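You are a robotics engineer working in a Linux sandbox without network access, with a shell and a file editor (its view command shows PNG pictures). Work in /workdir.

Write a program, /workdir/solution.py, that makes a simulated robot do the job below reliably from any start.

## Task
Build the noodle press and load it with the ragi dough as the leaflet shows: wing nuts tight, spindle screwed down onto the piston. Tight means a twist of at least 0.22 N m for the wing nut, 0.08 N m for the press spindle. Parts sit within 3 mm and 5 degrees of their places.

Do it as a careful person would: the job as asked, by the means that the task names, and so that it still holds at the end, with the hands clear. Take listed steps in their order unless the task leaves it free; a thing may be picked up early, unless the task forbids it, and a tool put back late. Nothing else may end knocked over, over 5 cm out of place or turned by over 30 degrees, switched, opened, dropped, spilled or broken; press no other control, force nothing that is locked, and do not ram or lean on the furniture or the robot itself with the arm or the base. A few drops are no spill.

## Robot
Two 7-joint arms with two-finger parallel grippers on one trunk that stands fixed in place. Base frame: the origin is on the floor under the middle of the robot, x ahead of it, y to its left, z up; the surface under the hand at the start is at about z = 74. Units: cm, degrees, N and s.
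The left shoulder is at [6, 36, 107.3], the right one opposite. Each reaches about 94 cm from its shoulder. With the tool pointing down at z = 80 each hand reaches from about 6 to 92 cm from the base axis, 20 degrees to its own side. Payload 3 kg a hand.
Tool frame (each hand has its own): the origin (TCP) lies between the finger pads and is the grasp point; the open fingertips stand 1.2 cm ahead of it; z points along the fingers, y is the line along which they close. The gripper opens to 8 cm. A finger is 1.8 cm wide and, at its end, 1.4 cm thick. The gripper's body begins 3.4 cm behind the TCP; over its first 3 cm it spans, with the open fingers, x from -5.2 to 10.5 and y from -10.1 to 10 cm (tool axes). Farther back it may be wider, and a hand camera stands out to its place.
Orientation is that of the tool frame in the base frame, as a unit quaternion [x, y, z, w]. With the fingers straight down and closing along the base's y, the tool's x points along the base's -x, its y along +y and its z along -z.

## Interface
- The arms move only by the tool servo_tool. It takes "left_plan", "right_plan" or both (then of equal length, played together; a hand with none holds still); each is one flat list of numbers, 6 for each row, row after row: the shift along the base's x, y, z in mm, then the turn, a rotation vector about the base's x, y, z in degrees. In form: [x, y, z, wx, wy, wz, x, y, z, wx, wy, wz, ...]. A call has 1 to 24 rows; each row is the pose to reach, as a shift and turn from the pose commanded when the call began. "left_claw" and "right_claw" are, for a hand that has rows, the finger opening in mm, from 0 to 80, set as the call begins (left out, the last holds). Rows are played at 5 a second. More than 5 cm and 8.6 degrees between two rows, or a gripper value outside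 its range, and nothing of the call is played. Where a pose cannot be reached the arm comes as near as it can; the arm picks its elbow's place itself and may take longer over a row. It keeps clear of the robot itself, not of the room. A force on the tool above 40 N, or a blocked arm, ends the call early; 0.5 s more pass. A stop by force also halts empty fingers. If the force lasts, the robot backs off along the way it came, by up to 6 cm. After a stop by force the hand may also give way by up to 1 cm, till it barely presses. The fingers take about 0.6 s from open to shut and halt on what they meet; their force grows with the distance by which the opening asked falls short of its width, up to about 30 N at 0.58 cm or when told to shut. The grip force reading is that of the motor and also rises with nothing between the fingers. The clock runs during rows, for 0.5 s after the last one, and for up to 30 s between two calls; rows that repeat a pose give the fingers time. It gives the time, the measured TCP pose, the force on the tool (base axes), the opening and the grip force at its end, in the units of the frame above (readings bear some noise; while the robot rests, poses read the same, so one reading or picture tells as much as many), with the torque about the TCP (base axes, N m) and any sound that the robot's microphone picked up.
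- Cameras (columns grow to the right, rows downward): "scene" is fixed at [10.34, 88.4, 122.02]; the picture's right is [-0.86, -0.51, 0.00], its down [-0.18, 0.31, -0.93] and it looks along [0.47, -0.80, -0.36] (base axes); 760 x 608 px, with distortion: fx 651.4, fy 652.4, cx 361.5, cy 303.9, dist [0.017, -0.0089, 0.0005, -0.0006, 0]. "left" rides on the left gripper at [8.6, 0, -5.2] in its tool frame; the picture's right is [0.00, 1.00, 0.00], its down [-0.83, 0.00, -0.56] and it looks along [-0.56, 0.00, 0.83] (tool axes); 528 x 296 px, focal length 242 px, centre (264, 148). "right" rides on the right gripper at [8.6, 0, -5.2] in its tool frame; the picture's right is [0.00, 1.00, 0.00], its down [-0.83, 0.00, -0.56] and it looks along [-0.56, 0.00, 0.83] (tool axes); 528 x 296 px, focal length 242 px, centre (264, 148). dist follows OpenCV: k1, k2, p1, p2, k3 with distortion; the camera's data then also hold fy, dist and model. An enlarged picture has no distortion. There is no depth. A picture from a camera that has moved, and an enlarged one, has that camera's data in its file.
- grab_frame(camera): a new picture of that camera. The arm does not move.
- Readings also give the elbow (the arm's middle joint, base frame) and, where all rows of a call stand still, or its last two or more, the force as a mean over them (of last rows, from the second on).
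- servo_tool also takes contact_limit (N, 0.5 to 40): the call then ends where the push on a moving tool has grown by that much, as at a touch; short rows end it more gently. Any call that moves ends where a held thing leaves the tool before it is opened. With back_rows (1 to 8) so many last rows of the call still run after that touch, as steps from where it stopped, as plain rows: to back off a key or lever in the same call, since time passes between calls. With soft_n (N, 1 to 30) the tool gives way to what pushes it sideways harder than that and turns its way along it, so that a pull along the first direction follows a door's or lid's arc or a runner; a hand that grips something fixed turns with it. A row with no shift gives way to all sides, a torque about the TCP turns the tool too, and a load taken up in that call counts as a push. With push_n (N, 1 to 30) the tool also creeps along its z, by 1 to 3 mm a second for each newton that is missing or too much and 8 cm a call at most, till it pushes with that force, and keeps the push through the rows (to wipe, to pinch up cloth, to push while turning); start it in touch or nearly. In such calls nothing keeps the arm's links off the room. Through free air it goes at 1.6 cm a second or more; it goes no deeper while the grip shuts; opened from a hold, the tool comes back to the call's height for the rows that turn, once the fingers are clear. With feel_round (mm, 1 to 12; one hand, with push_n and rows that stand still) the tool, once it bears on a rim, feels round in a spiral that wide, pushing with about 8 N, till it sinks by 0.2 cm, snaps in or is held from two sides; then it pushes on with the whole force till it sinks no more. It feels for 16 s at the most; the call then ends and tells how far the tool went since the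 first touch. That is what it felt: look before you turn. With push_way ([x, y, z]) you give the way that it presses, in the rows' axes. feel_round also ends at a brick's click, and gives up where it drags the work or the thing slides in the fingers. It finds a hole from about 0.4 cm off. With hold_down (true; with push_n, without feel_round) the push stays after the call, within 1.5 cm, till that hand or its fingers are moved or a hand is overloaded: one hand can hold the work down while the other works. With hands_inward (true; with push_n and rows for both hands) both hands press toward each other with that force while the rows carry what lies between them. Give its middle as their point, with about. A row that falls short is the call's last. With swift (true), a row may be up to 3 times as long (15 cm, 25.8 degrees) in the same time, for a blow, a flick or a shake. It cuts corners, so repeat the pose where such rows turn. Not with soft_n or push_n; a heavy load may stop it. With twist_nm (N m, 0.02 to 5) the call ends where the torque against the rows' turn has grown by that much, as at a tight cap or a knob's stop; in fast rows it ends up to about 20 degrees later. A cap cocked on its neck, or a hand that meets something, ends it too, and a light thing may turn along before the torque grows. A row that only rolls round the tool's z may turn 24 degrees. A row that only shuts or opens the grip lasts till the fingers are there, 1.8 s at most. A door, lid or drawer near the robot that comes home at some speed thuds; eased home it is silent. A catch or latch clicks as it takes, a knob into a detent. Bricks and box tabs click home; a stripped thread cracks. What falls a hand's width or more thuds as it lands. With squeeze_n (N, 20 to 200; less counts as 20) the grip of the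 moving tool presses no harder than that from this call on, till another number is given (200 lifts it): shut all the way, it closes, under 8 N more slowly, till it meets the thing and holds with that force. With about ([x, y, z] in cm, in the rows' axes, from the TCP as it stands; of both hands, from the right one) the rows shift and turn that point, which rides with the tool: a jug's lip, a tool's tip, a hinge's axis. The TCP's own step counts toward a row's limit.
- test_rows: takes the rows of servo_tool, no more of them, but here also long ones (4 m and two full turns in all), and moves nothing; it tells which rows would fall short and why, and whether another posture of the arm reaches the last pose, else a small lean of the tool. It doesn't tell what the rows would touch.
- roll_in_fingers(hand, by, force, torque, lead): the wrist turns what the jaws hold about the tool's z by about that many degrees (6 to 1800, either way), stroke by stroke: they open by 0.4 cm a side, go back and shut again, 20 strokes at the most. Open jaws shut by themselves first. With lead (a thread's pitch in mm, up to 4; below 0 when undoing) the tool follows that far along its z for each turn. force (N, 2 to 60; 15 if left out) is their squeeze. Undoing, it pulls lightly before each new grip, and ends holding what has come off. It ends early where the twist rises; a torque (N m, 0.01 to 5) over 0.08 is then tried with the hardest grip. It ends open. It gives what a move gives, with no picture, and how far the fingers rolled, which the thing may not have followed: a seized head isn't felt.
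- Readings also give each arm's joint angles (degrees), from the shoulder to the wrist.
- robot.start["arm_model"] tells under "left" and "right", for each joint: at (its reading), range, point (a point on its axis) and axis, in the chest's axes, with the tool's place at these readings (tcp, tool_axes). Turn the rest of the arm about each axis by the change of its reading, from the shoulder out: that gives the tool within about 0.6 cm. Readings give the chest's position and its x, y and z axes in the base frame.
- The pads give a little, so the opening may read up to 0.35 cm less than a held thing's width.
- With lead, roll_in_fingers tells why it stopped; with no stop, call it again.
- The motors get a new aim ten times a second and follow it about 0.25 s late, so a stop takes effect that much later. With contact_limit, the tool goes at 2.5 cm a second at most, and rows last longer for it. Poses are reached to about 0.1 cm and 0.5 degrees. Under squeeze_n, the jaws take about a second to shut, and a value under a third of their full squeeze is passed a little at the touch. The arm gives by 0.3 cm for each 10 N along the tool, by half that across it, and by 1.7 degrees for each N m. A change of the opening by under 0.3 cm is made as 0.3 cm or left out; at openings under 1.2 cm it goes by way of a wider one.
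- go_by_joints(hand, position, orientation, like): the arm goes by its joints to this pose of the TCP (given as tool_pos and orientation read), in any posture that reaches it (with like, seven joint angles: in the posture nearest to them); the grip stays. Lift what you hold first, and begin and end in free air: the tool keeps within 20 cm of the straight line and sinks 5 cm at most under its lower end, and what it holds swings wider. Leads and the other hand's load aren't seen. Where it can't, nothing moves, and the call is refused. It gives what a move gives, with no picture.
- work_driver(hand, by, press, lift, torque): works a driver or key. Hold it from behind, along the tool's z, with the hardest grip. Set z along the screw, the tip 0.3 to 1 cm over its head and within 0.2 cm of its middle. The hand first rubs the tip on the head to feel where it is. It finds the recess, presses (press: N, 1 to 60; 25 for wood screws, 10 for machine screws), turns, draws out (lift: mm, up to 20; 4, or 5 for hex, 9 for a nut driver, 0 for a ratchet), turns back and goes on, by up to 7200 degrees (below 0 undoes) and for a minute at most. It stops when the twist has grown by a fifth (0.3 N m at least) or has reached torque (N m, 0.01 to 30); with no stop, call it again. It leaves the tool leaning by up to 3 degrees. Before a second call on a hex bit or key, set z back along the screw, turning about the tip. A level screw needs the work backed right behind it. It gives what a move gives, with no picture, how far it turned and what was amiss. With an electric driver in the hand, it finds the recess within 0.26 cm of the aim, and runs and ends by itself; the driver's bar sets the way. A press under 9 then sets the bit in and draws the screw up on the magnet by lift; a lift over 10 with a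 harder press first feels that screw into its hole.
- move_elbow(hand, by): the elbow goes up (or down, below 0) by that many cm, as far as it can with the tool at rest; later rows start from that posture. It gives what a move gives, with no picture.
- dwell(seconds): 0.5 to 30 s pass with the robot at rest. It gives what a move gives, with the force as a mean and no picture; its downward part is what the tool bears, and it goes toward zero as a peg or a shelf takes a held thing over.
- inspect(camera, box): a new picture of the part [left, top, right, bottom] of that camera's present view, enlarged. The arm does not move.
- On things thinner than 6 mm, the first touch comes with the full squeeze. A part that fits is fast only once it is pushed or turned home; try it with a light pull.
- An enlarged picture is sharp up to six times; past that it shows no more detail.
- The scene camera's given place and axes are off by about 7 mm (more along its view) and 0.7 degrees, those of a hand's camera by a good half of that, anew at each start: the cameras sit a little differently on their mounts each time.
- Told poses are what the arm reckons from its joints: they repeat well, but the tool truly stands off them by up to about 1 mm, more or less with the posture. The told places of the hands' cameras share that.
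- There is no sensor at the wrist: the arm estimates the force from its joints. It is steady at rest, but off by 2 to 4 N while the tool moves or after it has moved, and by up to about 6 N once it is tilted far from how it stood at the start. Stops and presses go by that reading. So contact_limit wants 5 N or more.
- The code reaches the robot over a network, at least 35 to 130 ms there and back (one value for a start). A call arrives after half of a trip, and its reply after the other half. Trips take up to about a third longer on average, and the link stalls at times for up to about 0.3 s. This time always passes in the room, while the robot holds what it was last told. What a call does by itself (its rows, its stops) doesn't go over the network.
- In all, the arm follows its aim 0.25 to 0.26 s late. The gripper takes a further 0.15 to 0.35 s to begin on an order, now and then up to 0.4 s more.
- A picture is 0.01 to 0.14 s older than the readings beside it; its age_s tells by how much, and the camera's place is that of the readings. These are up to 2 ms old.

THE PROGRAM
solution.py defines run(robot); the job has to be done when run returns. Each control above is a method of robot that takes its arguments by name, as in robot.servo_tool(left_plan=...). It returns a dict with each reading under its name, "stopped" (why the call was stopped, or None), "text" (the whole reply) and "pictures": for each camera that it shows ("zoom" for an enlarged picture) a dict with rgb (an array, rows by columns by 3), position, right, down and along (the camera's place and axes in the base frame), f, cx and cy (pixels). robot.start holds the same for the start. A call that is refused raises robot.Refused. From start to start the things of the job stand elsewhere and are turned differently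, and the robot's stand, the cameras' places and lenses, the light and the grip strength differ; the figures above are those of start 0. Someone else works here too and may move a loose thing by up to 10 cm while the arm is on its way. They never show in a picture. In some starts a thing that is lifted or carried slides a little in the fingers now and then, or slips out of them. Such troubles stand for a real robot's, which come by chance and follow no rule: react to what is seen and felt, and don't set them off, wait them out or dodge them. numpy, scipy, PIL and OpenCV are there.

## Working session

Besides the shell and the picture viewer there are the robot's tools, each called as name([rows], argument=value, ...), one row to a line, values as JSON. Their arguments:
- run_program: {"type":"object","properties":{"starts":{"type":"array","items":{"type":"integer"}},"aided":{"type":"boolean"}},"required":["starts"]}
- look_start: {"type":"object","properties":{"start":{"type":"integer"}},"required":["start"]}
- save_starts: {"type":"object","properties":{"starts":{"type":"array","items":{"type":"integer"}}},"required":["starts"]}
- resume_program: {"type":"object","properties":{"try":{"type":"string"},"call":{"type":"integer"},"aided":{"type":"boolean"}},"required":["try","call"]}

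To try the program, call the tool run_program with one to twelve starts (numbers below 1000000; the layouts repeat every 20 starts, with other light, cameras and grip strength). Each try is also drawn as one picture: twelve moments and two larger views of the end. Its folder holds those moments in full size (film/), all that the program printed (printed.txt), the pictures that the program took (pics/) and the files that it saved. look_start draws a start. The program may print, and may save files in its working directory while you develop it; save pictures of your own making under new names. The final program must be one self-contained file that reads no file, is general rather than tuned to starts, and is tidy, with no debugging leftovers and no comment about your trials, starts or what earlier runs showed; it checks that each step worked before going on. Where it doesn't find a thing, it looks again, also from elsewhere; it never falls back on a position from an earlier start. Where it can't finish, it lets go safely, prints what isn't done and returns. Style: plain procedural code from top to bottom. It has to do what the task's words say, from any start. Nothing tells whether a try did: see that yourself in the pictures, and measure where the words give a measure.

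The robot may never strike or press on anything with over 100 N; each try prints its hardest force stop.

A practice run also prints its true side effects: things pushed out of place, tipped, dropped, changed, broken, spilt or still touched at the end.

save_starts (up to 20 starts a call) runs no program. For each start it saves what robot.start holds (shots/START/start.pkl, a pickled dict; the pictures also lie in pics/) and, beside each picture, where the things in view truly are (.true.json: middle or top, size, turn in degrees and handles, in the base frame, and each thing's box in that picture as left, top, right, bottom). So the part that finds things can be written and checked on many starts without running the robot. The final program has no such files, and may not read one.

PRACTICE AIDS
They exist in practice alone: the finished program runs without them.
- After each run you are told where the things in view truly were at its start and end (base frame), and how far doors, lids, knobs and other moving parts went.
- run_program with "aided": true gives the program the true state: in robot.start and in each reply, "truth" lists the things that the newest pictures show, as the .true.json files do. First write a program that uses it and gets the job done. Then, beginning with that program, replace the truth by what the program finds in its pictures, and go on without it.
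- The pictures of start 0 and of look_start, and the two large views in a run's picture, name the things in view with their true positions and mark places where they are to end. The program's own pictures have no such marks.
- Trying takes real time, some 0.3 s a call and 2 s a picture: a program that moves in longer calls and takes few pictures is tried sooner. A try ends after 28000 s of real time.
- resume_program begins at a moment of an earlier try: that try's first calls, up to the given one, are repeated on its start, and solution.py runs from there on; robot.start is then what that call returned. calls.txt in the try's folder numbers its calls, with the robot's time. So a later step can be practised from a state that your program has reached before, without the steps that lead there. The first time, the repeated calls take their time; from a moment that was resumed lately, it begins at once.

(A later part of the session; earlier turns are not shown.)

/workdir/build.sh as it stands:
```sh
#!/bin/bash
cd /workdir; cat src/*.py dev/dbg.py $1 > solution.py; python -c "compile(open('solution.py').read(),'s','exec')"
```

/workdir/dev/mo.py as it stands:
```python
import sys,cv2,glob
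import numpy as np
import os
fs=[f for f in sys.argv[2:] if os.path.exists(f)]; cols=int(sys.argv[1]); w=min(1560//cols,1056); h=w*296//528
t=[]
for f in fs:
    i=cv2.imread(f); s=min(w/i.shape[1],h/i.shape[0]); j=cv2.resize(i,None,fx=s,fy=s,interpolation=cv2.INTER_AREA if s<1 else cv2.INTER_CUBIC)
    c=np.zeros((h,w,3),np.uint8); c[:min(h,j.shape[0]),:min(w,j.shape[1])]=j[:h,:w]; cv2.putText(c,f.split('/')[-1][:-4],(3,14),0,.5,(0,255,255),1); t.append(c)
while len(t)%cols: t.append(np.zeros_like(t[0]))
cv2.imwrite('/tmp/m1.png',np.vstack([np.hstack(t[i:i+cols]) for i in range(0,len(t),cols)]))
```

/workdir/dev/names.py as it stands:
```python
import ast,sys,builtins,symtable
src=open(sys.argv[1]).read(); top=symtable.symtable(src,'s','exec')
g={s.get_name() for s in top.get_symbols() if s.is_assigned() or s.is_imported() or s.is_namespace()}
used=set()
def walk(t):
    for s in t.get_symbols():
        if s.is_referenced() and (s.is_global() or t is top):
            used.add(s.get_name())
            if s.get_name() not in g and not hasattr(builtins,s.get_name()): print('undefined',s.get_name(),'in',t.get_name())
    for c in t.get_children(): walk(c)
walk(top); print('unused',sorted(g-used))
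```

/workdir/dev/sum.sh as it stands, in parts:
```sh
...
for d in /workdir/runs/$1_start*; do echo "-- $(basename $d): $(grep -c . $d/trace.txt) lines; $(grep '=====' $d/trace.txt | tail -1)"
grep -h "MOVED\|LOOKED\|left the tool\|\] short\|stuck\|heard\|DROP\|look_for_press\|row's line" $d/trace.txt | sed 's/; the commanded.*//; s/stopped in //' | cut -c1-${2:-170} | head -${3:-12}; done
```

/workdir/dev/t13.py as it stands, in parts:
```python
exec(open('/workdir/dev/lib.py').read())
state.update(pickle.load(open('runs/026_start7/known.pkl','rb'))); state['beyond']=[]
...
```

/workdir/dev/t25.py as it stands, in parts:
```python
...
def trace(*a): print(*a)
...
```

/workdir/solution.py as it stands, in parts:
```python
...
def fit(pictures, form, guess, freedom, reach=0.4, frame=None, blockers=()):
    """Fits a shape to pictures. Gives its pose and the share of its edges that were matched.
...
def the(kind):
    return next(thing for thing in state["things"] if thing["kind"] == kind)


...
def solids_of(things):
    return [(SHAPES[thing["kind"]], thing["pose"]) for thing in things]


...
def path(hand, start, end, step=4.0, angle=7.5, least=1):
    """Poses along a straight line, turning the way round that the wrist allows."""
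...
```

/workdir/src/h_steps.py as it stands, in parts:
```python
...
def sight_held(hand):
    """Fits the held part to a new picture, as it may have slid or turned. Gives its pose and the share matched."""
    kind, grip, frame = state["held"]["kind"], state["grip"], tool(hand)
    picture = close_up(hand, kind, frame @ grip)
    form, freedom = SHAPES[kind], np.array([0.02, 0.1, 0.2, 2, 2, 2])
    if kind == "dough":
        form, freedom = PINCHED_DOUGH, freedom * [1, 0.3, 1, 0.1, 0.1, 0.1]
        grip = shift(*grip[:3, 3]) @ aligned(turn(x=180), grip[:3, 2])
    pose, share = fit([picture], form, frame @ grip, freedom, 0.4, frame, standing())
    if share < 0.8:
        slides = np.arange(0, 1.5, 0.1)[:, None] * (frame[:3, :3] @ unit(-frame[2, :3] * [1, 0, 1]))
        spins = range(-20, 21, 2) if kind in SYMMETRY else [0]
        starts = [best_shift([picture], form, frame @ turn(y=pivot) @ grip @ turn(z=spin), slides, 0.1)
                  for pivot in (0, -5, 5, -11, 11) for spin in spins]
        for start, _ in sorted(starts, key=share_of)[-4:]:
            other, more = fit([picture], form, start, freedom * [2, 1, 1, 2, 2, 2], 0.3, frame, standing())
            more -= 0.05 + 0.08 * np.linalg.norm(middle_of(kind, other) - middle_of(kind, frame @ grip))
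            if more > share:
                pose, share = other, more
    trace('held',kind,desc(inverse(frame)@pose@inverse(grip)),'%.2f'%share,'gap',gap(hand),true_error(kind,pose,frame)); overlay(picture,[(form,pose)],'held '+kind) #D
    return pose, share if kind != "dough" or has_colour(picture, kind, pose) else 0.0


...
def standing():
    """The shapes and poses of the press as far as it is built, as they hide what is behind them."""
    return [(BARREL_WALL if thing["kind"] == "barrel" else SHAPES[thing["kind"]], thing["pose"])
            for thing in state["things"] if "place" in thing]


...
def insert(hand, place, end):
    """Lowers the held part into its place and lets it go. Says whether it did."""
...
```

View /tmp/m1.png

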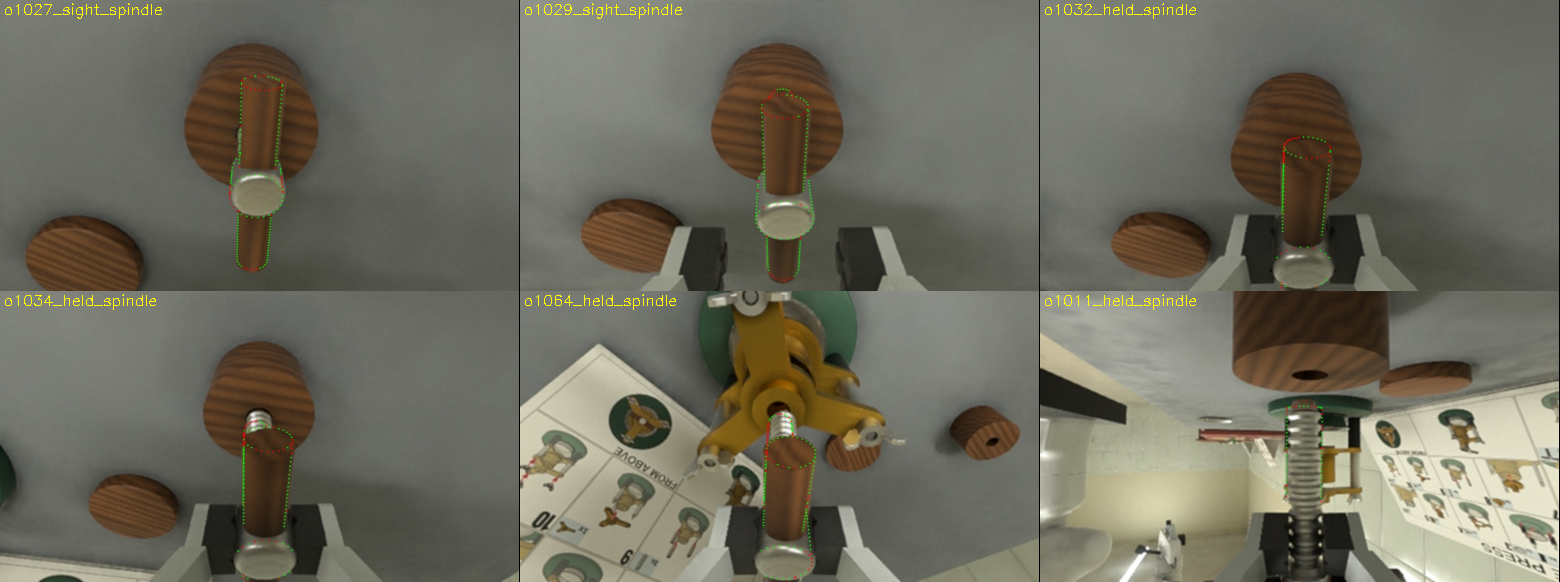

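```bash
cd /workdir && python - <<'E'
import re,glob,numpy as np
for f in sorted(glob.glob('runs/04[1-9]_*/trace.txt')+glob.glob('runs/05*/trace.txt')):
    for l in open(f):
        m=re.match(r'\[(\d+) \d+\] held ([a-z ]+?) +(-?[\d.]+) +(-?[\d.]+) +(-?[\d.]+) rv \[(.*?)\] ([\d.]+) gap ([\d.]+)(.*)',l)
        if m:
            d=np.linalg.norm([float(m[i]) for i in (3,4,5)]); r=np.linalg.norm([float(x) for x in m[6].split()])
            if d>0.45 or r>5: print(f[5:17],m[1],m[2],'d %.2f r %.1f share %s'%(d,r,m[7]),m[9][:35],m[9][-14:].strip())
E
```

```text
041_start14/ 460 head plate d 0.06 r 5.0 share 0.85  TRUE err [-0.24 -2.9   0.01] in to 14] tilt 0/0.3
041_start14/ 513 wing nut d 0.04 r 11.0 share 0.77  TRUE err [ 0.08  0.07 -0.11] in to 8] tilt 10/3.6
041_start15/ 503 head plate d 0.55 r 0.6 share 0.85  TRUE err [-0.08  0.04  0.05] in to 77] tilt 0/0.1
041_start17/ 320 dough d 0.24 r 5.2 share 0.90  TRUE err [ 0.15 -0.04 -0.12] in to 34] tilt 0/5.2
041_start18/ 315 dough d 0.24 r 10.9 share 0.86  TRUE err [ 0.06 -0.12 -0.3 ] in to 7] tilt 0/10.9
041_start18/ 505 wing nut d 0.29 r 18.1 share 0.69  TRUE err [-14.55   8.91 -11.84] in 7] tilt 90/4.6
041_start18/ 707 wing nut d 0.11 r 13.1 share 0.53  TRUE err [-0.22 -0.08 -0.07] in to 7] tilt 0/12.1
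041_start18/ 713 wing nut d 0.26 r 13.6 share 0.80  TRUE err [-0.05 -0.08 -0.01] in to ] tilt 13/12.7
047_start24/ 555 wing nut d 0.09 r 10.4 share 0.76  TRUE err [-9.56  2.58 -8.21] in to 9] tilt 90/1.0
047_start24/ 920 wing nut d 0.30 r 13.3 share 0.46  TRUE err [ 0.13 -0.06 -0.3 ] in to 2] tilt 1/11.2
047_start24/ 944 wing nut d 0.05 r 15.0 share 0.45  TRUE err [-0.01 -0.03 -0.09] in to ] tilt 22/15.0
047_start26/ 336 dough d 0.16 r 5.1 share 0.85  TRUE err [0.   0.02 0.03] in tool  2 ] tilt 0/5.0
047_start30/ 810 wing nut d 0.06 r 13.8 share 0.74  TRUE err [16.49 14.28  1.01] in to 9 ] tilt 0/7.4
049_start40/ 608 head plate d 0.06 r 5.3 share 0.81  TRUE err [ 0.08 -0.02 -0.11] in to 12] tilt 1/0.7
049_start49/ 265 cradle d 0.47 r 4.4 share 0.89  TRUE err [0.01 0.02 0.01] in tool  26] tilt 1/0.6
049_start57/ 499 dough d 0.13 r 5.2 share 0.92  TRUE err [ 0.02 -0.12 -0.03] in to 27] tilt 0/5.2
052_start30/ 1032 spindle d 0.12 r 11.1 share 0.56  TRUE err [0.73 0.16 0.18] in tool  2] tilt 3/11.0
```

```bash
cd /workdir && python - <<'E'
import sys; sys.path.insert(0,'/workdir/dev'); from sub import *
sub('h_steps.py','''    pose, share = fit([picture], form, frame @ grip, freedom, 0.4, frame, standing())
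''','''    around = standing() + solids_of([the("block")])
    pose, share = fit([picture], form, frame @ grip, freedom, 0.4, frame, around)
''')
sub('h_steps.py','''0.3, frame, standing())
''','''0.3, frame, around)
''')
sub('h_steps.py','''            if more > share:
''','''            if more > max(share, 0.6):
''')
E
./build.sh dev/x0.py; python dev/names.py solution.py | head; cp -r src /tmp/src_053
```

```text
unused ['WING', '_log', 'filled', 'restore', 'run', 'sys', 'time']
```

run_program(starts=[60,61,62,63,64,65,66,67,68,69], aided=true)

```text
start 60: the program ran to its end; ended at 1641 s after 1078 calls; force stops 0; side effects: none; picture: runs/053_start60/film.png
truly, at the start (base frame, cm): press base middle [61.5, 4.6, 82.0], turned -84.0 degrees; steel noodle dish middle [54.7, 21.5, 75.2], turned -91.0 degrees; barrel cradle middle [71.0, 23.2, 75.8], turned -90.0 degrees; head plate middle [83.1, 43.0, 75.0], turned -24.0 degrees; press barrel middle [46.3, -35.6, 77.0], turned 74.0 degrees; noodle die middle [57.8, -36.4, 74.6], turned 49.0 degrees; ragi dough middle [50.9, -19.5, 75.9], turned -99.0 degrees; brass piston middle [60.9, -17.4, 75.6], turned -152.0 degrees; black press leg middle [77.7, -21.4, 76.7], turned 113.0 degrees; steel press sleeve middle [75.3, 12.4, 77.1], turned 64.0 degrees; black press leg middle [42.7, -24.5, 76.7], turned 101.0 degrees; steel press sleeve middle [47.0, -2.2, 77.1], turned 84.0 degrees; black press leg middle [78.0, -39.8, 76.7], turned 31.0 degrees; steel press sleeve middle [61.2, -25.5, 77.1], turned 66.0 degrees; wing nut middle [76.9, -28.2, 74.9], turned 93.0 degrees; wing nut middle [47.0, 3.8, 74.9], turned -50.0 degrees
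truly, at the end (base frame, cm): press base middle [61.6, 4.5, 82.0], turned -84.0 degrees; steel noodle dish middle [61.7, 4.5, 77.0], turned -176.0 degrees; barrel cradle middle [61.0, 2.9, 81.7], turned 156.0 degrees; head plate middle [63.3, 4.7, 89.3], turned -84.0 degrees; press barrel middle [61.6, 4.4, 83.9], turned 142.0 degrees; brass piston middle [61.6, 4.5, 86.1], turned -161.0 degrees; black press leg middle [57.6, 10.0, 78.5], turned 138.0 degrees; steel press sleeve middle [57.6, 10.0, 85.2], turned 48.0 degrees; black press leg middle [58.8, -1.7, 78.5], turned 115.0 degrees; steel press sleeve middle [58.8, -1.7, 85.2], turned 81.0 degrees; black press leg middle [68.4, 5.2, 78.5], turned 65.0 degrees; steel press sleeve middle [68.4, 5.2, 85.2], turned 82.0 degrees; wing nut middle [68.3, 5.2, 90.1], turned -97.0 degrees; wing nut middle [58.8, -1.7, 90.2], turned 51.0 degrees; wing nut middle [57.6, 10.0, 90.1], turned -34.0 degrees; press spindle middle [61.6, 4.6, 92.1], turned 46.0 degrees
The press is built and loaded.

start 61: the program ran to its end; ended at 1845 s after 1170 calls; force stops 0; side effects: none; picture: runs/053_start61/film.png
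truly, at the start (base frame, cm): press base middle [58.3, 9.6, 82.0], turned -90.0 degrees; steel noodle dish middle [39.7, 9.7, 75.2], turned 136.0 degrees; barrel cradle middle [68.1, 28.3, 75.8], turned -99.0 degrees; head plate middle [79.6, 46.1, 75.0], turned 2.0 degrees; press barrel middle [67.4, -18.2, 77.0], turned -121.0 degrees; noodle die middle [56.3, -32.1, 74.6], turned -39.0 degrees; ragi dough middle [43.3, -10.4, 75.9], turned -70.0 degrees; brass piston middle [42.2, -24.2, 75.6], turned -169.0 degrees; black press leg middle [37.1, -0.3, 76.7], turned 18.0 degrees; steel press sleeve middle [74.9, -11.2, 77.1], turned -157.0 degrees; black press leg middle [63.9, -25.6, 76.7], turned -169.0 degrees; steel press sleeve middle [58.5, -13.2, 77.1], turned -2.0 degrees; black press leg middle [67.9, -10.2, 76.7], turned 82.0 degrees; steel press sleeve middle [70.2, 8.4, 77.1], turned 103.0 degrees; wing nut middle [47.2, 25.8, 74.9], turned -103.0 degrees; wing nut middle [75.6, -20.1, 74.9], turned -21.0 degrees
truly, at the end (base frame, cm): press base middle [58.3, 9.7, 82.0], turned -90.0 degrees; steel noodle dish middle [58.4, 9.6, 77.0], turned 167.0 degrees; barrel cradle middle [60.1, 9.7, 81.7], turned -90.0 degrees; head plate middle [57.4, 11.2, 89.3], turned 30.0 degrees; press barrel middle [58.4, 9.6, 83.9], turned -75.0 degrees; brass piston middle [58.5, 9.6, 86.1], turned -142.0 degrees; black press leg middle [54.9, 3.8, 78.5], turned 32.0 degrees; steel press sleeve middle [54.9, 15.6, 85.2], turned -134.0 degrees; black press leg middle [65.1, 9.7, 78.5], turned -148.0 degrees; steel press sleeve middle [65.1, 9.7, 85.2], turned 20.0 degrees; black press leg middle [54.9, 15.6, 78.5], turned 88.0 degrees; steel press sleeve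 middle [54.9, 3.8, 85.2], turned 114.0 degrees; wing nut middle [54.9, 3.8, 90.1], turned 158.0 degrees; wing nut middle [65.1, 9.7, 90.2], turned 170.0 degrees; wing nut middle [54.9, 15.6, 90.1], turned -7.0 degrees; press spindle middle [58.3, 9.7, 92.1], turned 48.0 degrees
The press is built and loaded.

start 62: the program ran to its end; ended at 1635 s after 1061 calls; force stops 1, the hardest at 40 N; side effects: none; picture: runs/053_start62/film.png
truly, at the start (base frame, cm): press base middle [52.3, 19.9, 82.0], turned -90.0 degrees; steel noodle dish middle [32.3, 31.4, 75.2], turned 77.0 degrees; barrel cradle middle [56.8, 39.6, 75.8], turned -76.0 degrees; head plate middle [61.9, 59.7, 75.0], turned -46.0 degrees; press barrel middle [72.2, -12.4, 77.0], turned 3.0 degrees; noodle die middle [55.3, 2.3, 74.6], turned 144.0 degrees; ragi dough middle [31.4, 7.3, 75.9], turned -82.0 degrees; brass piston middle [44.5, 1.1, 75.6], turned -48.0 degrees; black press leg middle [56.5, -13.3, 76.7], turned -85.0 degrees; steel press sleeve middle [32.2, 22.1, 77.1], turned -171.0 degrees; black press leg middle [58.5, -4.1, 76.7], turned -168.0 degrees; steel press sleeve middle [37.1, -10.8, 77.1], turned -25.0 degrees; black press leg middle [49.8, -16.3, 76.7], turned -94.0 degrees; steel press sleeve middle [40.3, -6.3, 77.1], turned 86.0 degrees; wing nut middle [44.4, 33.7, 74.9], turned 49.0 degrees; wing nut middle [42.1, -15.9, 74.9], turned 41.0 degrees
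truly, at the end (base frame, cm): press base middle [52.3, 19.9, 82.0], turned -91.0 degrees; steel noodle dish middle [52.3, 19.8, 77.0], turned 105.0 degrees; barrel cradle middle [54.0, 19.9, 81.7], turned -91.0 degrees; head plate middle [54.0, 19.9, 89.3], turned -91.0 degrees; press barrel middle [52.4, 20.0, 83.9], turned 31.0 degrees; brass piston middle [52.3, 19.9, 86.1], turned 1.0 degrees; black press leg middle [49.0, 25.8, 78.5], turned -63.0 degrees; steel press sleeve middle [48.8, 14.0, 85.2], turned -175.0 degrees; black press leg middle [48.8, 14.1, 78.5], turned -164.0 degrees; steel press sleeve middle [59.1, 19.8, 85.2], turned 37.0 degrees; black press leg middle [59.1, 19.8, 78.5], turned -67.0 degrees; steel press sleeve middle [49.1, 25.8, 85.2], turned 120.0 degrees; wing nut middle [48.8, 14.1, 90.2], turned -6.0 degrees; wing nut middle [59.1, 19.8, 90.2], turned -171.0 degrees; wing nut middle [49.0, 25.8, 90.1], turned 171.0 degrees; press spindle middle [52.3, 20.0, 92.1], turned 56.0 degrees
The press is built and loaded.

start 63: the program ran to its end; ended at 1744 s after 1130 calls; force stops 0; side effects: none; picture: runs/053_start63/film.png
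truly, at the start (base frame, cm): press base middle [46.2, 8.8, 82.0], turned -89.0 degrees; steel noodle dish middle [39.6, 24.8, 75.2], turned 8.0 degrees; barrel cradle middle [56.0, 31.5, 75.8], turned -80.0 degrees; head plate middle [68.0, 50.1, 75.0], turned 26.0 degrees; press barrel middle [34.8, -20.7, 77.0], turned -18.0 degrees; noodle die middle [43.3, -8.6, 74.6], turned -71.0 degrees; ragi dough middle [33.5, -10.0, 75.9], turned -90.0 degrees; brass piston middle [68.0, -25.6, 75.6], turned -158.0 degrees; black press leg middle [61.3, -6.8, 76.7], turned -98.0 degrees; steel press sleeve middle [27.3, 1.5, 77.1], turned -88.0 degrees; black press leg middle [68.0, -12.7, 76.7], turned 173.0 degrees; steel press sleeve middle [42.3, -27.8, 77.1], turned 29.0 degrees; black press leg middle [31.6, 1.9, 76.7], turned -22.0 degrees; steel press sleeve middle [55.6, -7.6, 77.1], turned -71.0 degrees; wing nut middle [63.8, 4.0, 74.9], turned -67.0 degrees; wing nut middle [33.4, -2.6, 74.9], turned -10.0 degrees
truly, at the end (base frame, cm): press base middle [46.2, 8.9, 82.0], turned -89.0 degrees; steel noodle dish middle [46.2, 9.0, 77.0], turned 40.0 degrees; barrel cradle middle [47.9, 9.0, 81.7], turned -89.0 degrees; head plate middle [45.3, 10.4, 89.3], turned 31.0 degrees; press barrel middle [46.2, 9.0, 83.9], turned 12.0 degrees; brass piston middle [46.1, 8.9, 86.1], turned -127.0 degrees; black press leg middle [42.6, 14.8, 78.5], turned -96.0 degrees; steel press sleeve middle [42.9, 3.0, 85.2], turned -69.0 degrees; black press leg middle [52.9, 9.1, 78.5], turned -167.0 degrees; steel press sleeve middle [53.0, 9.1, 85.2], turned 63.0 degrees; black press leg middle [42.9, 3.0, 78.5], turned -2.0 degrees; steel press sleeve middle [42.6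, 14.8, 85.2], turned -60.0 degrees; wing nut middle [42.6, 14.7, 90.2], turned 168.0 degrees; wing nut middle [42.9, 2.9, 90.1], turned -30.0 degrees; wing nut middle [53.0, 9.1, 90.1], turned -19.0 degrees; press spindle middle [46.2, 9.0, 92.1], turned 41.0 degrees
The press is built and loaded.

start 64: the program ran to its end; ended at 1491 s after 1011 calls; force stops 0; side effects: none; picture: runs/053_start64/film.png
truly, at the start (base frame, cm): press base middle [48.0, 25.0, 82.0], turned -90.0 degrees; steel noodle dish middle [31.1, 40.6, 75.2], turned 25.0 degrees; barrel cradle middle [54.8, 43.6, 75.8], turned -84.0 degrees; head plate middle [58.4, 61.8, 75.0], turned -173.0 degrees; press barrel middle [58.3, -0.7, 77.0], turned -36.0 degrees; noodle die middle [29.7, -4.9, 74.6], turned -76.0 degrees; ragi dough middle [31.7, 6.4, 75.9], turned -91.0 degrees; brass piston middle [32.3, 24.2, 75.6], turned 50.0 degrees; black press leg middle [51.3, -17.0, 76.7], turned -45.0 degrees; steel press sleeve middle [48.3, 3.3, 77.1], turned -16.0 degrees; black press leg middle [43.2, -2.1, 76.7], turned 57.0 degrees; steel press sleeve middle [40.6, 8.3, 77.1], turned -57.0 degrees; black press leg middle [55.9, -12.6, 76.7], turned -178.0 degrees; steel press sleeve middle [37.3, -16.4, 77.1], turned 48.0 degrees; wing nut middle [52.1, 10.9, 74.9], turned -21.0 degrees; wing nut middle [49.1, -4.7, 74.9], turned -67.0 degrees
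truly, at the end (base frame, cm): press base middle [48.0, 25.0, 82.0], turned -90.0 degrees; steel noodle dish middle [48.0, 24.9, 77.0], turned -6.0 degrees; barrel cradle middle [47.2, 26.5, 81.7], turned 30.0 degrees; head plate middle [47.1, 23.5, 89.3], turned 150.0 degrees; press barrel middle [48.0, 25.0, 83.9], turned 6.0 degrees; brass piston middle [48.0, 25.0, 86.1], turned 64.0 degrees; black press leg middle [54.8, 25.0, 78.5], turned 25.0 degrees; steel press sleeve middle [44.7, 30.9, 85.2], turned 0.0 degrees; black press leg middle [44.5, 19.1, 78.5], turned 78.0 degrees; steel press sleeve middle [44.5, 19.2, 85.2], turned -46.0 degrees; black press leg middle [44.6, 30.8, 78.5], turned -132.0 degrees; steel press sleeve middle [54.7, 24.9, 85.2], turned 97.0 degrees; wing nut middle [44.6, 19.1, 90.1], turned -25.0 degrees; wing nut middle [44.6, 30.9, 90.1], turned 179.0 degrees; wing nut middle [54.8, 24.9, 90.1], turned 172.0 degrees; press spindle middle [48.0, 25.0, 92.1], turned -120.0 degrees
The press is built and loaded.

start 65: the program ran to its end; ended at 885 s after 604 calls; force stops 0; side effects: none; picture: runs/053_start65/film.png
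truly, at the start (base frame, cm): press base middle [47.2, 9.7, 82.0], turned -91.0 degrees; steel noodle dish middle [30.8, 12.7, 75.2], turned -167.0 degrees; barrel cradle middle [52.6, 30.1, 75.8], turned -79.0 degrees; head plate middle [57.3, 52.4, 75.0], turned 55.0 degrees; press barrel middle [53.6, -28.5, 77.0], turned 9.0 degrees; noodle die middle [32.3, -0.3, 74.6], turned -22.0 degrees; ragi dough middle [38.6, -15.2, 75.9], turned -63.0 degrees; brass piston middle [44.0, -27.9, 75.6], turned 72.0 degrees; black press leg middle [57.1, -17.2, 76.7], turned 172.0 degrees; steel press sleeve middle [61.0, 10.0, 77.1], turned 44.0 degrees; black press leg middle [64.6, -24.9, 76.7], turned 165.0 degrees; steel press sleeve middle [60.5, -3.9, 77.1], turned 126.0 degrees; black press leg middle [58.1, -12.2, 76.7], turned -70.0 degrees; steel press sleeve middle [53.8, -4.9, 77.1], turned 145.0 degrees; wing nut middle [30.1, -27.6, 74.9], turned 66.0 degrees; wing nut middle [60.9, 15.6, 74.9], turned -113.0 degrees
truly, at the end (base frame, cm): press base middle [47.2, 9.7, 82.0], turned -91.0 degrees; steel noodle dish middle [47.2, 9.7, 77.0], turned -142.0 degrees; barrel cradle middle [48.8, 9.7, 81.7], turned -91.0 degrees; head plate middle [57.3, 52.4, 75.0], turned 55.0 degrees; press barrel middle [47.1, 9.8, 83.9], turned 55.0 degrees; noodle die middle [47.0, 9.9, 81.8], turned -35.0 degrees; ragi dough middle [37.2, -3.6, 75.5], turned -53.0 degrees; black press leg middle [43.9, 15.7, 78.5], turned -168.0 degrees; steel press sleeve middle [61.0, 10.0, 77.1], turned 44.0 degrees; black press leg middle [54.0, 9.6, 78.5], turned -161.0 degrees; steel press sleeve middle [60.5, -3.9, 77.1], turned 126.0 degrees; black press leg middle [43.7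, 3.9, 78.5], turned -51.0 degrees; steel press sleeve middle [53.8, -4.9, 77.1], turned 145.0 degrees; wing nut middle [30.1, -27.6, 74.9], turned 66.0 degrees; wing nut middle [60.9, 15.6, 74.9], turned -113.0 degrees; press spindle middle [37.7, 38.9, 79.0], turned -53.0 degrees
Not done: piston, sleeve, sleeve, sleeve, head plate, wing nut, wing nut, wing nut, spindle

start 66: the program ran to its end; ended at 1949 s after 1299 calls; force stops 0; side effects: none; picture: runs/053_start66/film.png
truly, at the start (base frame, cm): press base middle [46.5, 19.6, 82.0], turned -90.0 degrees; steel noodle dish middle [35.2, 35.7, 75.2], turned -86.0 degrees; barrel cradle middle [52.3, 43.6, 75.8], turned -82.0 degrees; head plate middle [49.9, 64.7, 75.0], turned 69.0 degrees; press barrel middle [46.3, 1.1, 77.0], turned 98.0 degrees; noodle die middle [57.8, -2.9, 74.6], turned -134.0 degrees; ragi dough middle [32.5, 3.0, 75.9], turned -96.0 degrees; brass piston middle [73.7, -1.4, 75.6], turned 6.0 degrees; black press leg middle [47.5, -8.4, 76.7], turned 54.0 degrees; steel press sleeve middle [51.6, 32.9, 77.1], turned 8.0 degrees; black press leg middle [64.2, 9.2, 76.7], turned 175.0 degrees; steel press sleeve middle [30.9, -14.9, 77.1], turned 100.0 degrees; black press leg middle [29.4, -7.8, 76.7], turned -158.0 degrees; steel press sleeve middle [63.5, 4.3, 77.1], turned -37.0 degrees; wing nut middle [50.9, -21.8, 74.9], turned 174.0 degrees; wing nut middle [39.9, -9.3, 74.9], turned -133.0 degrees
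truly, at the end (base frame, cm): press base middle [46.5, 19.7, 82.0], turned -90.0 degrees; steel noodle dish middle [46.4, 19.6, 77.0], turned -131.0 degrees; barrel cradle middle [48.2, 19.7, 81.7], turned -90.0 degrees; head plate middle [45.7, 21.2, 89.3], turned 30.0 degrees; press barrel middle [46.5, 19.6, 83.9], turned 110.0 degrees; brass piston middle [46.5, 19.6, 86.1], turned -25.0 degrees; black press leg middle [43.2, 25.5, 78.5], turned 81.0 degrees; steel press sleeve middle [43.1, 13.8, 85.2], turned -40.0 degrees; black press leg middle [43.1, 13.8, 78.5], turned 112.0 degrees; steel press sleeve middle [53.3, 19.7, 85.2], turned 156.0 degrees; black press leg middle [53.3, 19.6, 78.5], turned -103.0 degrees; steel press sleeve middle [43.1, 25.5, 85.2], turned -20.0 degrees; wing nut middle [53.3, 19.7, 90.2], turned -3.0 degrees; wing nut middle [43.1, 13.8, 90.1], turned 164.0 degrees; wing nut middle [43.1, 25.6, 90.1], turned -1.0 degrees; press spindle middle [46.5, 19.7, 92.1], turned 53.0 degrees
The press is built and loaded.

start 67: the program ran to its end; ended at 1776 s after 1156 calls; force stops 0; side effects: none; picture: runs/053_start67/film.png
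truly, at the start (base frame, cm): press base middle [65.6, 15.7, 82.0], turned -91.0 degrees; steel noodle dish middle [47.3, 29.6, 75.2], turned 160.0 degrees; barrel cradle middle [72.5, 33.6, 75.8], turned -89.0 degrees; head plate middle [80.0, 53.3, 75.0], turned -100.0 degrees; press barrel middle [72.1, -12.6, 77.0], turned -139.0 degrees; noodle die middle [52.1, -22.8, 74.6], turned 100.0 degrees; ragi dough middle [49.8, -2.7, 75.9], turned -77.0 degrees; brass piston middle [69.8, -0.5, 75.6], turned -20.0 degrees; black press leg middle [43.2, 6.9, 76.7], turned -44.0 degrees; steel press sleeve middle [79.3, 13.8, 77.1], turned 37.0 degrees; black press leg middle [61.8, -24.6, 76.7], turned -165.0 degrees; steel press sleeve middle [78.9, -21.9, 77.1], turned -62.0 degrees; black press leg middle [61.6, -3.4, 76.7], turned 56.0 degrees; steel press sleeve middle [79.7, 3.2, 77.1], turned -42.0 degrees; wing nut middle [51.7, 18.8, 74.9], turned 47.0 degrees; wing nut middle [58.8, -10.2, 74.9], turned 175.0 degrees
truly, at the end (base frame, cm): press base middle [65.6, 15.7, 82.0], turned -91.0 degrees; steel noodle dish middle [65.5, 15.7, 77.0], turned 141.0 degrees; barrel cradle middle [67.3, 15.7, 81.7], turned -91.0 degrees; head plate middle [67.2, 15.7, 89.3], turned -92.0 degrees; press barrel middle [65.5, 15.8, 83.9], turned -66.0 degrees; brass piston middle [65.6, 15.7, 86.1], turned -8.0 degrees; black press leg middle [72.3, 15.6, 78.5], turned -16.0 degrees; steel press sleeve middle [72.3, 15.6, 85.2], turned -3.0 degrees; black press leg middle [62.1, 9.8, 78.5], turned -128.0 degrees; steel press sleeve middle [62.3, 21.7, 85.2], turned -24.0 degrees; black press leg middle [62.3, 21.7, 78.5], turned 61.0 degrees; steel press sleeve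 middle [62.1, 9.9, 85.2], turned -61.0 degrees; wing nut middle [62.0, 9.9, 90.1], turned 160.0 degrees; wing nut middle [72.4, 15.6, 90.2], turned -3.0 degrees; wing nut middle [62.3, 21.7, 90.1], turned 0.0 degrees; press spindle middle [65.5, 15.7, 92.1], turned -122.0 degrees
The press is built and loaded.

start 68: the program ran to its end; ended at 1653 s after 1085 calls; force stops 0; side effects: none; picture: runs/053_start68/film.png
truly, at the start (base frame, cm): press base middle [67.3, 14.2, 82.0], turned 179.0 degrees; steel noodle dish middle [47.9, 31.2, 75.2], turned 93.0 degrees; barrel cradle middle [69.0, 38.0, 75.8], turned -78.0 degrees; head plate middle [55.0, 61.5, 75.0], turned 12.0 degrees; press barrel middle [80.2, -24.1, 77.0], turned 164.0 degrees; noodle die middle [74.4, -6.0, 74.6], turned -141.0 degrees; ragi dough middle [48.5, -5.0, 75.9], turned -90.0 degrees; brass piston middle [43.8, 6.0, 75.6], turned -26.0 degrees; black press leg middle [50.8, -24.1, 76.7], turned -115.0 degrees; steel press sleeve middle [51.7, 15.3, 77.1], turned 112.0 degrees; black press leg middle [83.2, -11.1, 76.7], turned 99.0 degrees; steel press sleeve middle [64.7, -17.5, 77.1], turned 64.0 degrees; black press leg middle [49.0, -15.0, 76.7], turned -119.0 degrees; steel press sleeve middle [63.1, -3.0, 77.1], turned -50.0 degrees; wing nut middle [60.8, -11.1, 74.9], turned 17.0 degrees; wing nut middle [46.2, 13.7, 74.9], turned -60.0 degrees
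truly, at the end (base frame, cm): press base middle [67.2, 14.3, 82.0], turned 178.0 degrees; steel noodle dish middle [67.2, 14.2, 77.0], turned 77.0 degrees; barrel cradle middle [68.7, 15.2, 81.7], turned -62.0 degrees; head plate middle [68.6, 15.1, 89.3], turned -62.0 degrees; press barrel middle [67.3, 14.5, 83.9], turned -154.0 degrees; brass piston middle [67.3, 14.5, 86.1], turned -28.0 degrees; black press leg middle [73.2, 17.5, 78.5], turned -89.0 degrees; steel press sleeve middle [67.0, 7.5, 85.2], turned 118.0 degrees; black press leg middle [67.0, 7.5, 78.5], turned 122.0 degrees; steel press sleeve middle [61.4, 17.9, 85.2], turned 85.0 degrees; black press leg middle [61.5, 17.9, 78.5], turned -89.0 degrees; steel press sleeve middle [73.3, 17.5, 85.2], turned -17.0 degrees; wing nut middle [61.4, 17.9, 90.1], turned 171.0 degrees; wing nut middle [67.0, 7.5, 90.1], turned 161.0 degrees; wing nut middle [73.2, 17.5, 90.1], turned 167.0 degrees; press spindle middle [67.1, 14.3, 92.1], turned 56.0 degrees
The press is built and loaded.

start 69: the program ran to its end; ended at 1714 s after 1111 calls; force stops 0; side effects: none; picture: runs/053_start69/film.png
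truly, at the start (base frame, cm): press base middle [46.1, 7.4, 82.0], turned -100.0 degrees; steel noodle dish middle [32.5, 26.5, 75.2], turned 148.0 degrees; barrel cradle middle [52.2, 27.1, 75.8], turned -86.0 degrees; head plate middle [52.5, 56.3, 75.0], turned 72.0 degrees; press barrel middle [44.7, -8.8, 77.0], turned -169.0 degrees; noodle die middle [39.0, -23.8, 74.6], turned 137.0 degrees; ragi dough middle [33.4, -8.7, 75.9], turned -91.0 degrees; brass piston middle [31.2, -19.0, 75.6], turned 73.0 degrees; black press leg middle [56.3, -13.3, 76.7], turned -149.0 degrees; steel press sleeve middle [64.5, 20.3, 77.1], turned -117.0 degrees; black press leg middle [52.8, -31.1, 76.7], turned 127.0 degrees; steel press sleeve middle [48.8, -36.2, 77.1], turned -6.0 degrees; black press leg middle [63.9, -5.0, 76.7], turned -107.0 degrees; steel press sleeve middle [59.1, 5.0, 77.1], turned -21.0 degrees; wing nut middle [29.5, -30.1, 74.9], turned -91.0 degrees; wing nut middle [48.9, -21.9, 74.9], turned -72.0 degrees
truly, at the end (base frame, cm): press base middle [46.1, 7.4, 82.0], turned -101.0 degrees; steel noodle dish middle [46.2, 7.4, 77.0], turned 96.0 degrees; barrel cradle middle [47.8, 7.2, 81.7], turned -101.0 degrees; head plate middle [45.6, 9.1, 89.3], turned 19.0 degrees; press barrel middle [46.1, 7.4, 83.9], turned -165.0 degrees; brass piston middle [46.1, 7.4, 86.1], turned 92.0 degrees; black press leg middle [43.9, 13.8, 78.5], turned -130.0 degrees; steel press sleeve middle [43.9, 13.8, 85.2], turned -125.0 degrees; black press leg middle [52.8, 6.1, 78.5], turned 151.0 degrees; steel press sleeve middle [52.8, 6.1, 85.2], turned 41.0 degrees; black press leg middle [41.7, 2.3, 78.5], turned -84.0 degrees; steel press sleeve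 middle [41.7, 2.3, 85.2], turned -19.0 degrees; wing nut middle [52.8, 6.2, 90.2], turned -17.0 degrees; wing nut middle [43.9, 13.8, 90.1], turned 166.0 degrees; wing nut middle [41.7, 2.2, 90.2], turned -27.0 degrees; press spindle middle [46.1, 7.5, 92.1], turned 39.0 degrees
The press is built and loaded.
```

```bash
cd /workdir && cut -c1-210 runs/053_start65/trace.txt | awk '/===== 7/{p=1} p' | grep -v "^\[[0-9 ]*\] way" | head -90
```

```text
[299 429] ===== 7 dough
[308 443] sight dough   0.09   0.05   0.03 rv [-0.02 -0.02 -0.89] 0.97
[310 446] sight dough  -0.03   0.01  -0.03 rv [-0.02 -0.01 -0.43] 1.00
[318 456] pinch 3.5599999999999996 3.59 [1.2, 0.5, 1.1, 0.9]
[318 456] gripped p [ 38.55 -15.16  77.22] rv [  0.    -0.12 -54.  ] F [-1.7, -0.1, 0.1] Tz -0.21 gap 3.59 0.9
[319 456] held dough  -0.02   0.04   0.05 rv [-0.03 -0.03  0.  ] 1.00 gap 3.59 TRUE err [-0.06 -0.03  0.01] in tool [-0.06  0.02  1.32] tilt 0/0.1
[320 457] STOP stopped in row 1 (left hand): the held thing left the tool; the commanded pose is now the measured o
[321 457] held dough  -0.01  -0.01   0.07 rv [ 0.02 -0.02  0.  ] 1.00 gap 3.59 TRUE err [-0.02 -0.03 -0.04] in tool [-0.03  0.01  1.33] tilt 0/0.2
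[322 462]    > servo_tool heard: thud
[324 463] held dough  -0.00   0.01  -0.08 rv [-0.02  0.    0.  ] 0.17 gap 3.55 TRUE err [  1.69 -16.44  14.72] in tool [  1.68 -16.39  16.01] tilt 0/0.3
[327 466] seated dough  -0.04   0.01  -0.00 rv [ 0.09 -0.09 -0.54] 0.37
[330 470] seated dough  -0.03  -0.16  -0.01 rv [ 0.38 -0.08 -0.21] 0.74
[330 470] saved s07 at call 330
[330 470] ===== 8 piston
[339 483] sight piston   0.06   0.09   0.04 rv [ 0.02 -0.01  0.26] 0.96
[341 485] sight piston  -0.02   0.00   0.10 rv [ 0.01 -0.05  0.27] 0.98
[343 489] gripped p [ 44.12 -27.88  76.92] rv [ 0.   -0.12 18.19] F [0.7, -0.3, 1.3] Tz -0.12 gap 1.56 29.3
[344 489] held piston   0.01  -0.01  -0.05 rv [-0.52  0.89  0.02] 0.86 gap 1.56 TRUE err [ 0.11 -0.02 -0.04] in tool [0.12 0.02 1.32] tilt 0/1.0
[346 490] held piston   0.01   0.03  -0.01 rv [ 0.21  2.15 -0.13] 0.94 gap 1.56 TRUE err [ 0.05 -0.04  0.01] in tool [0.12 0.02 1.36] tilt 0/3.0
[350 498] held piston  -0.00   0.00  -0.05 rv [-0.9   0.53 -0.08] 0.91 gap 1.56 TRUE err [ 0.06 -0.08  0.06] in tool [0.15 0.01 1.36] tilt 3/1.0
[352 498] press  -0.01  -0.03   0.01 rv [-0.   -0.    0.05] 0.78
[353 500] err [-0.01  0.01  0.44] [-0.1  -0.2   0.05]
[355 503] down 0.00 p [47.22  9.67 88.24] rv [ 0.12 -4.   44.18] F [0.9, -0.4, 0.4] Tz 0.02 gap 1.56 28.8
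[356 503] centre piston part [0. 0. 0.] barrel [-0.02 -0.14  0.06] 0.72 offset [-0.09 -0.14]
[357 504]    left [-0.   -0.09]
[358 505]    left [0.01 0.01]
[361 508] seated piston   0.01   0.05   0.02 rv [ 0.04 -0.08 -0.05] 0.13
[368 521] seated piston   0.03  -0.04  -0.01 rv [-0.23  0.14  0.02] 0.47
[371 525] seated piston   0.03   0.07   0.02 rv [ 0.08 -0.02  0.02] 0.46
[374 530] seated piston   0.00   0.07  -0.01 rv [-0.1  -0.03 -0.18] 0.40
[385 543] look_for_press   0.13   0.04  -0.02 rv [-0.   -0.    0.07] 0.74
[386 543] seated piston   0.01  -0.06   0.03 rv [ 0.18  0.12 -0.09] 0.32
[389 550] seated piston  -0.01  -0.02  -0.00 rv [-0.26 -0.16  0.04] 0.49
[392 554] seated piston  -0.09   0.05  -0.01 rv [-0.03  0.07  0.02] 0.51
[395 558] seated piston  -0.05   0.01   0.02 rv [-0.08 -0.11  0.05] 0.36
[407 574] spot find piston [59.49 14.77 75.62] lean 0 0.16
[407 574] spot find piston [48.15 -3.39 75.62] lean 0 0.14
[407 574] spot find piston [57.81 14.74 75.55] lean 55 0.13
[407 574] spot find_leaning piston [46.23  9.89 87.94] lean 42 0.26
[407 574] spot find_leaning piston [45.32 11.2  87.74] lean 26 0.25
[407 574] spot find_leaning piston [38.77 14.62 92.75] lean 78 0.19
[467 668] spot find piston [58.15 45.86 75.59] lean 0 0.18
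[467 668] spot find piston [53.25 55.27 75.51] lean 55 0.15
[467 668] spot find piston [63.77 53.68 75.63] lean 0 0.13
[481 700] spot find piston [48.46 -3.4  75.61] lean 0 0.12
[481 700] spot find piston [58.92 13.34 75.61] lean 55 0.11
[481 700] spot find piston [58.49 11.75 75.5 ] lean 55 0.09
[481 700] spot find_leaning piston [45.38 11.22 87.89] lean 29 0.25
[481 700] spot find_leaning piston [52.22 12.06 78.98] lean 48 0.21
[481 700] spot find_leaning piston [46.64 13.94 88.04] lean 54 0.20
[541 792] spot find piston [58.33 45.91 75.58] lean 0 0.19
[541 792] spot find piston [53.08 55.32 75.52] lean 55 0.17
[541 792] spot find piston [63.78 53.95 75.71] lean 0 0.15
[601 867] spot find piston [63.96 53.49 75.62] lean 0 0.28
[601 867] spot find piston [58.33 45.79 75.62] lean 0 0.22
[601 867] spot find piston [63.39 54.81 75.52] lean 55 0.19
[601 867] LOOKED piston False near [47.12  9.73 84.55] est [47.12  9.73 86.17] 0 [([47.1, 9.8, 84.0], 0)]
```

```bash
cd /workdir && python dev/mo.py 3 runs/053_start65/o0321* runs/053_start65/o0324* runs/053_start65/o0327* runs/053_start65/o0330* $(ls runs/053_start60/o*seated_dough* | head -1) $(ls runs/053_start61/o*seated_dough* | head -1); grep -h "seated dough" runs/05[3]_*/trace.txt runs/04[79]_*/trace.txt | awk '{print $NF}' | tr '\n' ' '; echo; grep -n "32[0-4] " runs/053_start65/calls.txt | cut -c1-200 | head
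```

```text
0.40 0.28 0.30 0.89 0.84 0.93 0.91 0.90 0.37 0.74 0.72 0.88 0.88 0.95 0.88 0.91 0.61 0.90 0.97 0.86 0.95 0.40 0.63 0.98 0.81 0.91 0.92 0.56 0.91 0.95 0.95 
320:320 457.1 s servo_tool
321:321 457.1 s inspect
322:322 461.9 s servo_tool
323:323 463.0 s servo_tool
324:324 463.1 s inspect
```

View /tmp/m1.png

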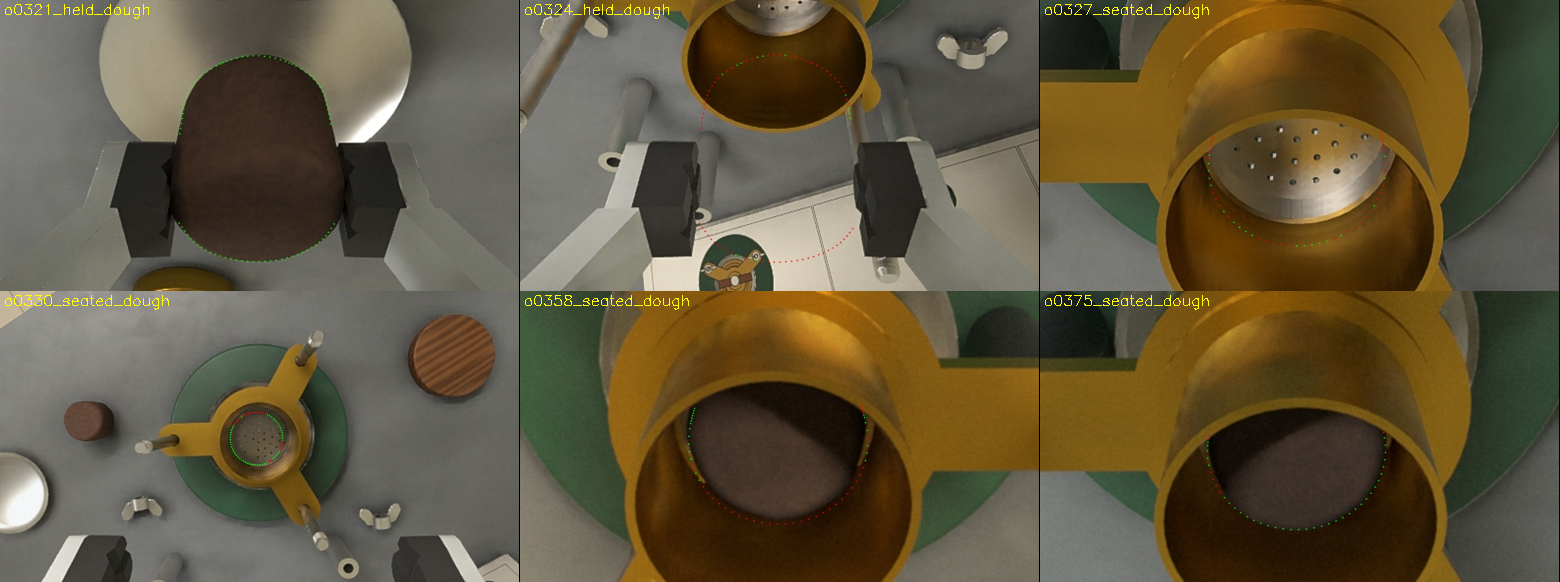

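```bash
cd /workdir && grep -A2 "left the tool" runs/04[1-9]_*/trace.txt runs/05*/trace.txt | cut -c6-175 | sed 's/stopped in //; s/the commanded.*//; s/trace.txt//' | grep -v "^$" | head -60
```

```text
041_start0/:[319 459] STOP row 3 (right hand): the held thing left the tool; 
041_start0/-[323 463] pinch 3.5599999999999996 3.53 [1.5, 1.5, 1.9, 1.6]
041_start0/-[323 463] gripped p [ 50.99 -19.47  77.11] rv [ 0.    0.23 25.65] F [-0.4, -0.1, 2.7] Tz -0.05 gap 3.53 1.6
041_start10/:[309 438] STOP row 3 (left hand): the held thing left the tool; 
041_start10/-[313 442] pinch 3.5599999999999996 3.52 [1.7, 2.0, 1.0, 1.1]
041_start10/-[313 442] gripped p [ 43.99 -20.4   77.18] rv [  0.    -0.12 -50.93] F [-0.9, 0.2, -1.7] Tz -0.01 gap 3.52 1.1
041_start10/:[634 902] STOP row 8 (right hand): the held thing left the tool; 
041_start10/-[634 902]    > servo_tool heard: thud
041_start10/-[635 903]    > servo_tool heard: thud
041_start11/:[324 437] STOP row 1 (left hand): the held thing left the tool; 
041_start11/-[325 437] held dough  -0.03  -0.05  -0.05 rv [ 0.06 -0.04 -0.01] 1.00 gap 3.54 TRUE err [-0.06  0.06  0.07] in tool [-0.13 -0.01  1.2 ] tilt 0/0.4
041_start11/-[328 442] held dough  -0.00   0.04   0.11 rv [-0.07  0.02  0.  ] 0.96 gap 3.54 TRUE err [ 0.02  0.01 -0.07] in tool [-0.05 -0.02  1.17] tilt 0/0.1
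041_start14/:[308 431] STOP row 2 (left hand): the held thing left the tool; 
041_start14/-[312 435] pinch 3.5599999999999996 3.58 [0.8, 0.9, 0.3, 0.3]
041_start14/-[319 443] pinch 3.51 3.53 [1.1, 0.3, 1.1, 0.8]
041_start14/:[321 444] STOP row 1 (left hand): the held thing left the tool; 
041_start14/-[322 444] held dough  -0.02  -0.02   0.03 rv [ 0.03 -0.04  0.  ] 1.00 gap 3.53 TRUE err [0.05 0.08 0.01] in tool [0.06 0.06 1.31] tilt 0/0.1
041_start14/-[325 449] held dough  -0.02   0.02  -0.00 rv [-0.02 -0.05  0.  ] 0.99 gap 3.53 TRUE err [ 0.02  0.1  -0.04] in tool [0.02 0.11 1.26] tilt 0/0.2
041_start14/:[532 728] STOP row 3 (right hand): the held thing left the tool; 
041_start14/-[546 746] spot find wing nut [39.12  4.69 75.03] lean 0 0.65
041_start14/-[546 746] spot find wing nut [43.85 18.23 75.1 ] lean 0 0.24
041_start14/:[863 1234] STOP row 3 (right hand): the held thing left the tool; 
041_start14/-[879 1254] spot find wing nut [36.59 -2.15 74.86] lean 90 0.73
041_start14/-[879 1254] spot find wing nut [35.26 -3.43 75.04] lean 0 0.25
041_start15/:[324 446] STOP row 3 (left hand): the held thing left the tool; 
041_start15/-[328 451] pinch 3.5599999999999996 3.44 [1.8, 1.9, 2.1, 2.0]
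041_start15/-[328 451] gripped p [35.97 -0.8  76.96] rv [ -0.47   0.   -44.16] F [-0.8, -0.3, 3.1] Tz 0.42 gap 3.44 2.0
041_start15/:[363 485] STOP row 4 (left hand): the held thing left the tool; 
041_start15/-[378 504] spot find piston [48.41 -6.48 75.58] lean 0 0.88
041_start15/-[378 504] LOOKED piston True near [51.2  -4.95 73.91] est [48.41 -6.48 75.58] 0 [([48.5, -6.4, 75.6], 0)]
041_start16/:[315 436] STOP row 3 (left hand): the held thing left the tool; 
041_start16/-[319 441] pinch 3.5599999999999996 3.54 [1.1, 1.5, 1.3, 1.2]
041_start16/-[319 441] gripped p [39.61 -1.42 77.1 ] rv [  0.     0.   -47.03] F [2.6, -0.1, 0.7] Tz 0.08 gap 3.54 1.2
041_start16/:[664 937] STOP row 6 (left hand): the held thing left the tool; 
041_start16/-[689 974] spot find wing nut [34.13 19.95 74.87] lean 90 0.75
041_start16/-[689 974] spot find wing nut [32.69 18.92 74.96] lean 0 0.26
041_start16/:[914 1322] STOP row 3 (right hand): the held thing left the tool; 
041_start16/-[928 1340] spot find wing nut [ 52.58 -11.51  75.05] lean 0 0.64
041_start16/-[928 1340] spot find wing nut [41.16  1.14 74.9 ] lean 90 0.28
041_start17/:[315 474] STOP row 3 (left hand): the held thing left the tool; 
041_start17/-[319 478] pinch 3.5599999999999996 3.47 [1.6, 1.7, 0.8, 1.6]
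041_start17/-[319 478] gripped p [40.96  0.76 77.34] rv [0.   0.23 2.98] F [-0.9, -1.9, 0.8] Tz 0.15 gap 3.47 1.6
041_start18/:[834 1267] STOP row 15 (left hand): the held thing left the tool; 
041_start18/-[835 1268]    > servo_tool heard: thud, thud
041_start18/-[857 1303] spot find wing nut [23.25 10.37 75.08] lean 0 0.27
041_start19/:[230 337] STOP row 4 (right hand): the held thing left the tool; 
041_start19/-[245 356] spot find leg [42.46  3.78 75.04] lean 90 0.87
041_start19/-[245 356] spot find leg [28.    0.82 74.89] lean 90 0.20
041_start19/:[431 590] STOP row 3 (right hand): the held thing left the tool; 
041_start19/-[435 594] pinch 3.5599999999999996 3.54 [0.6, 1.4, 1.2, 1.3]
041_start19/-[435 594] gripped p [ 40.23 -11.68  77.02] rv [ 0.    0.12 40.24] F [1.0, -0.5, 1.1] Tz -0.16 gap 3.54 1.3
041_start19/:[496 665] STOP row 3 (right hand): the held thing left the tool; 
041_start19/-[510 683] spot find sleeve [ 60.12 -32.35  77.06] lean 0 0.85
041_start19/-[510 683] spot find sleeve [ 53.32 -28.7   74.86] lean 90 0.23
041_start19/:[579 776] STOP row 6 (right hand): the held thing left the tool; 
041_start19/-[579 776]    > servo_tool heard: thud
041_start19/-[594 795] spot find sleeve [50.62 -3.57 77.07] lean 0 0.88
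041_start19/:[831 1139] STOP row 6 (left hand): the held thing left the tool; 
041_start19/-[850 1168] spot find wing nut [35.5  7.4 74.8] lean 90 0.50
041_start19/-[850 1168] spot find wing nut [35.53  8.69 74.9 ] lean 90 0.23
```

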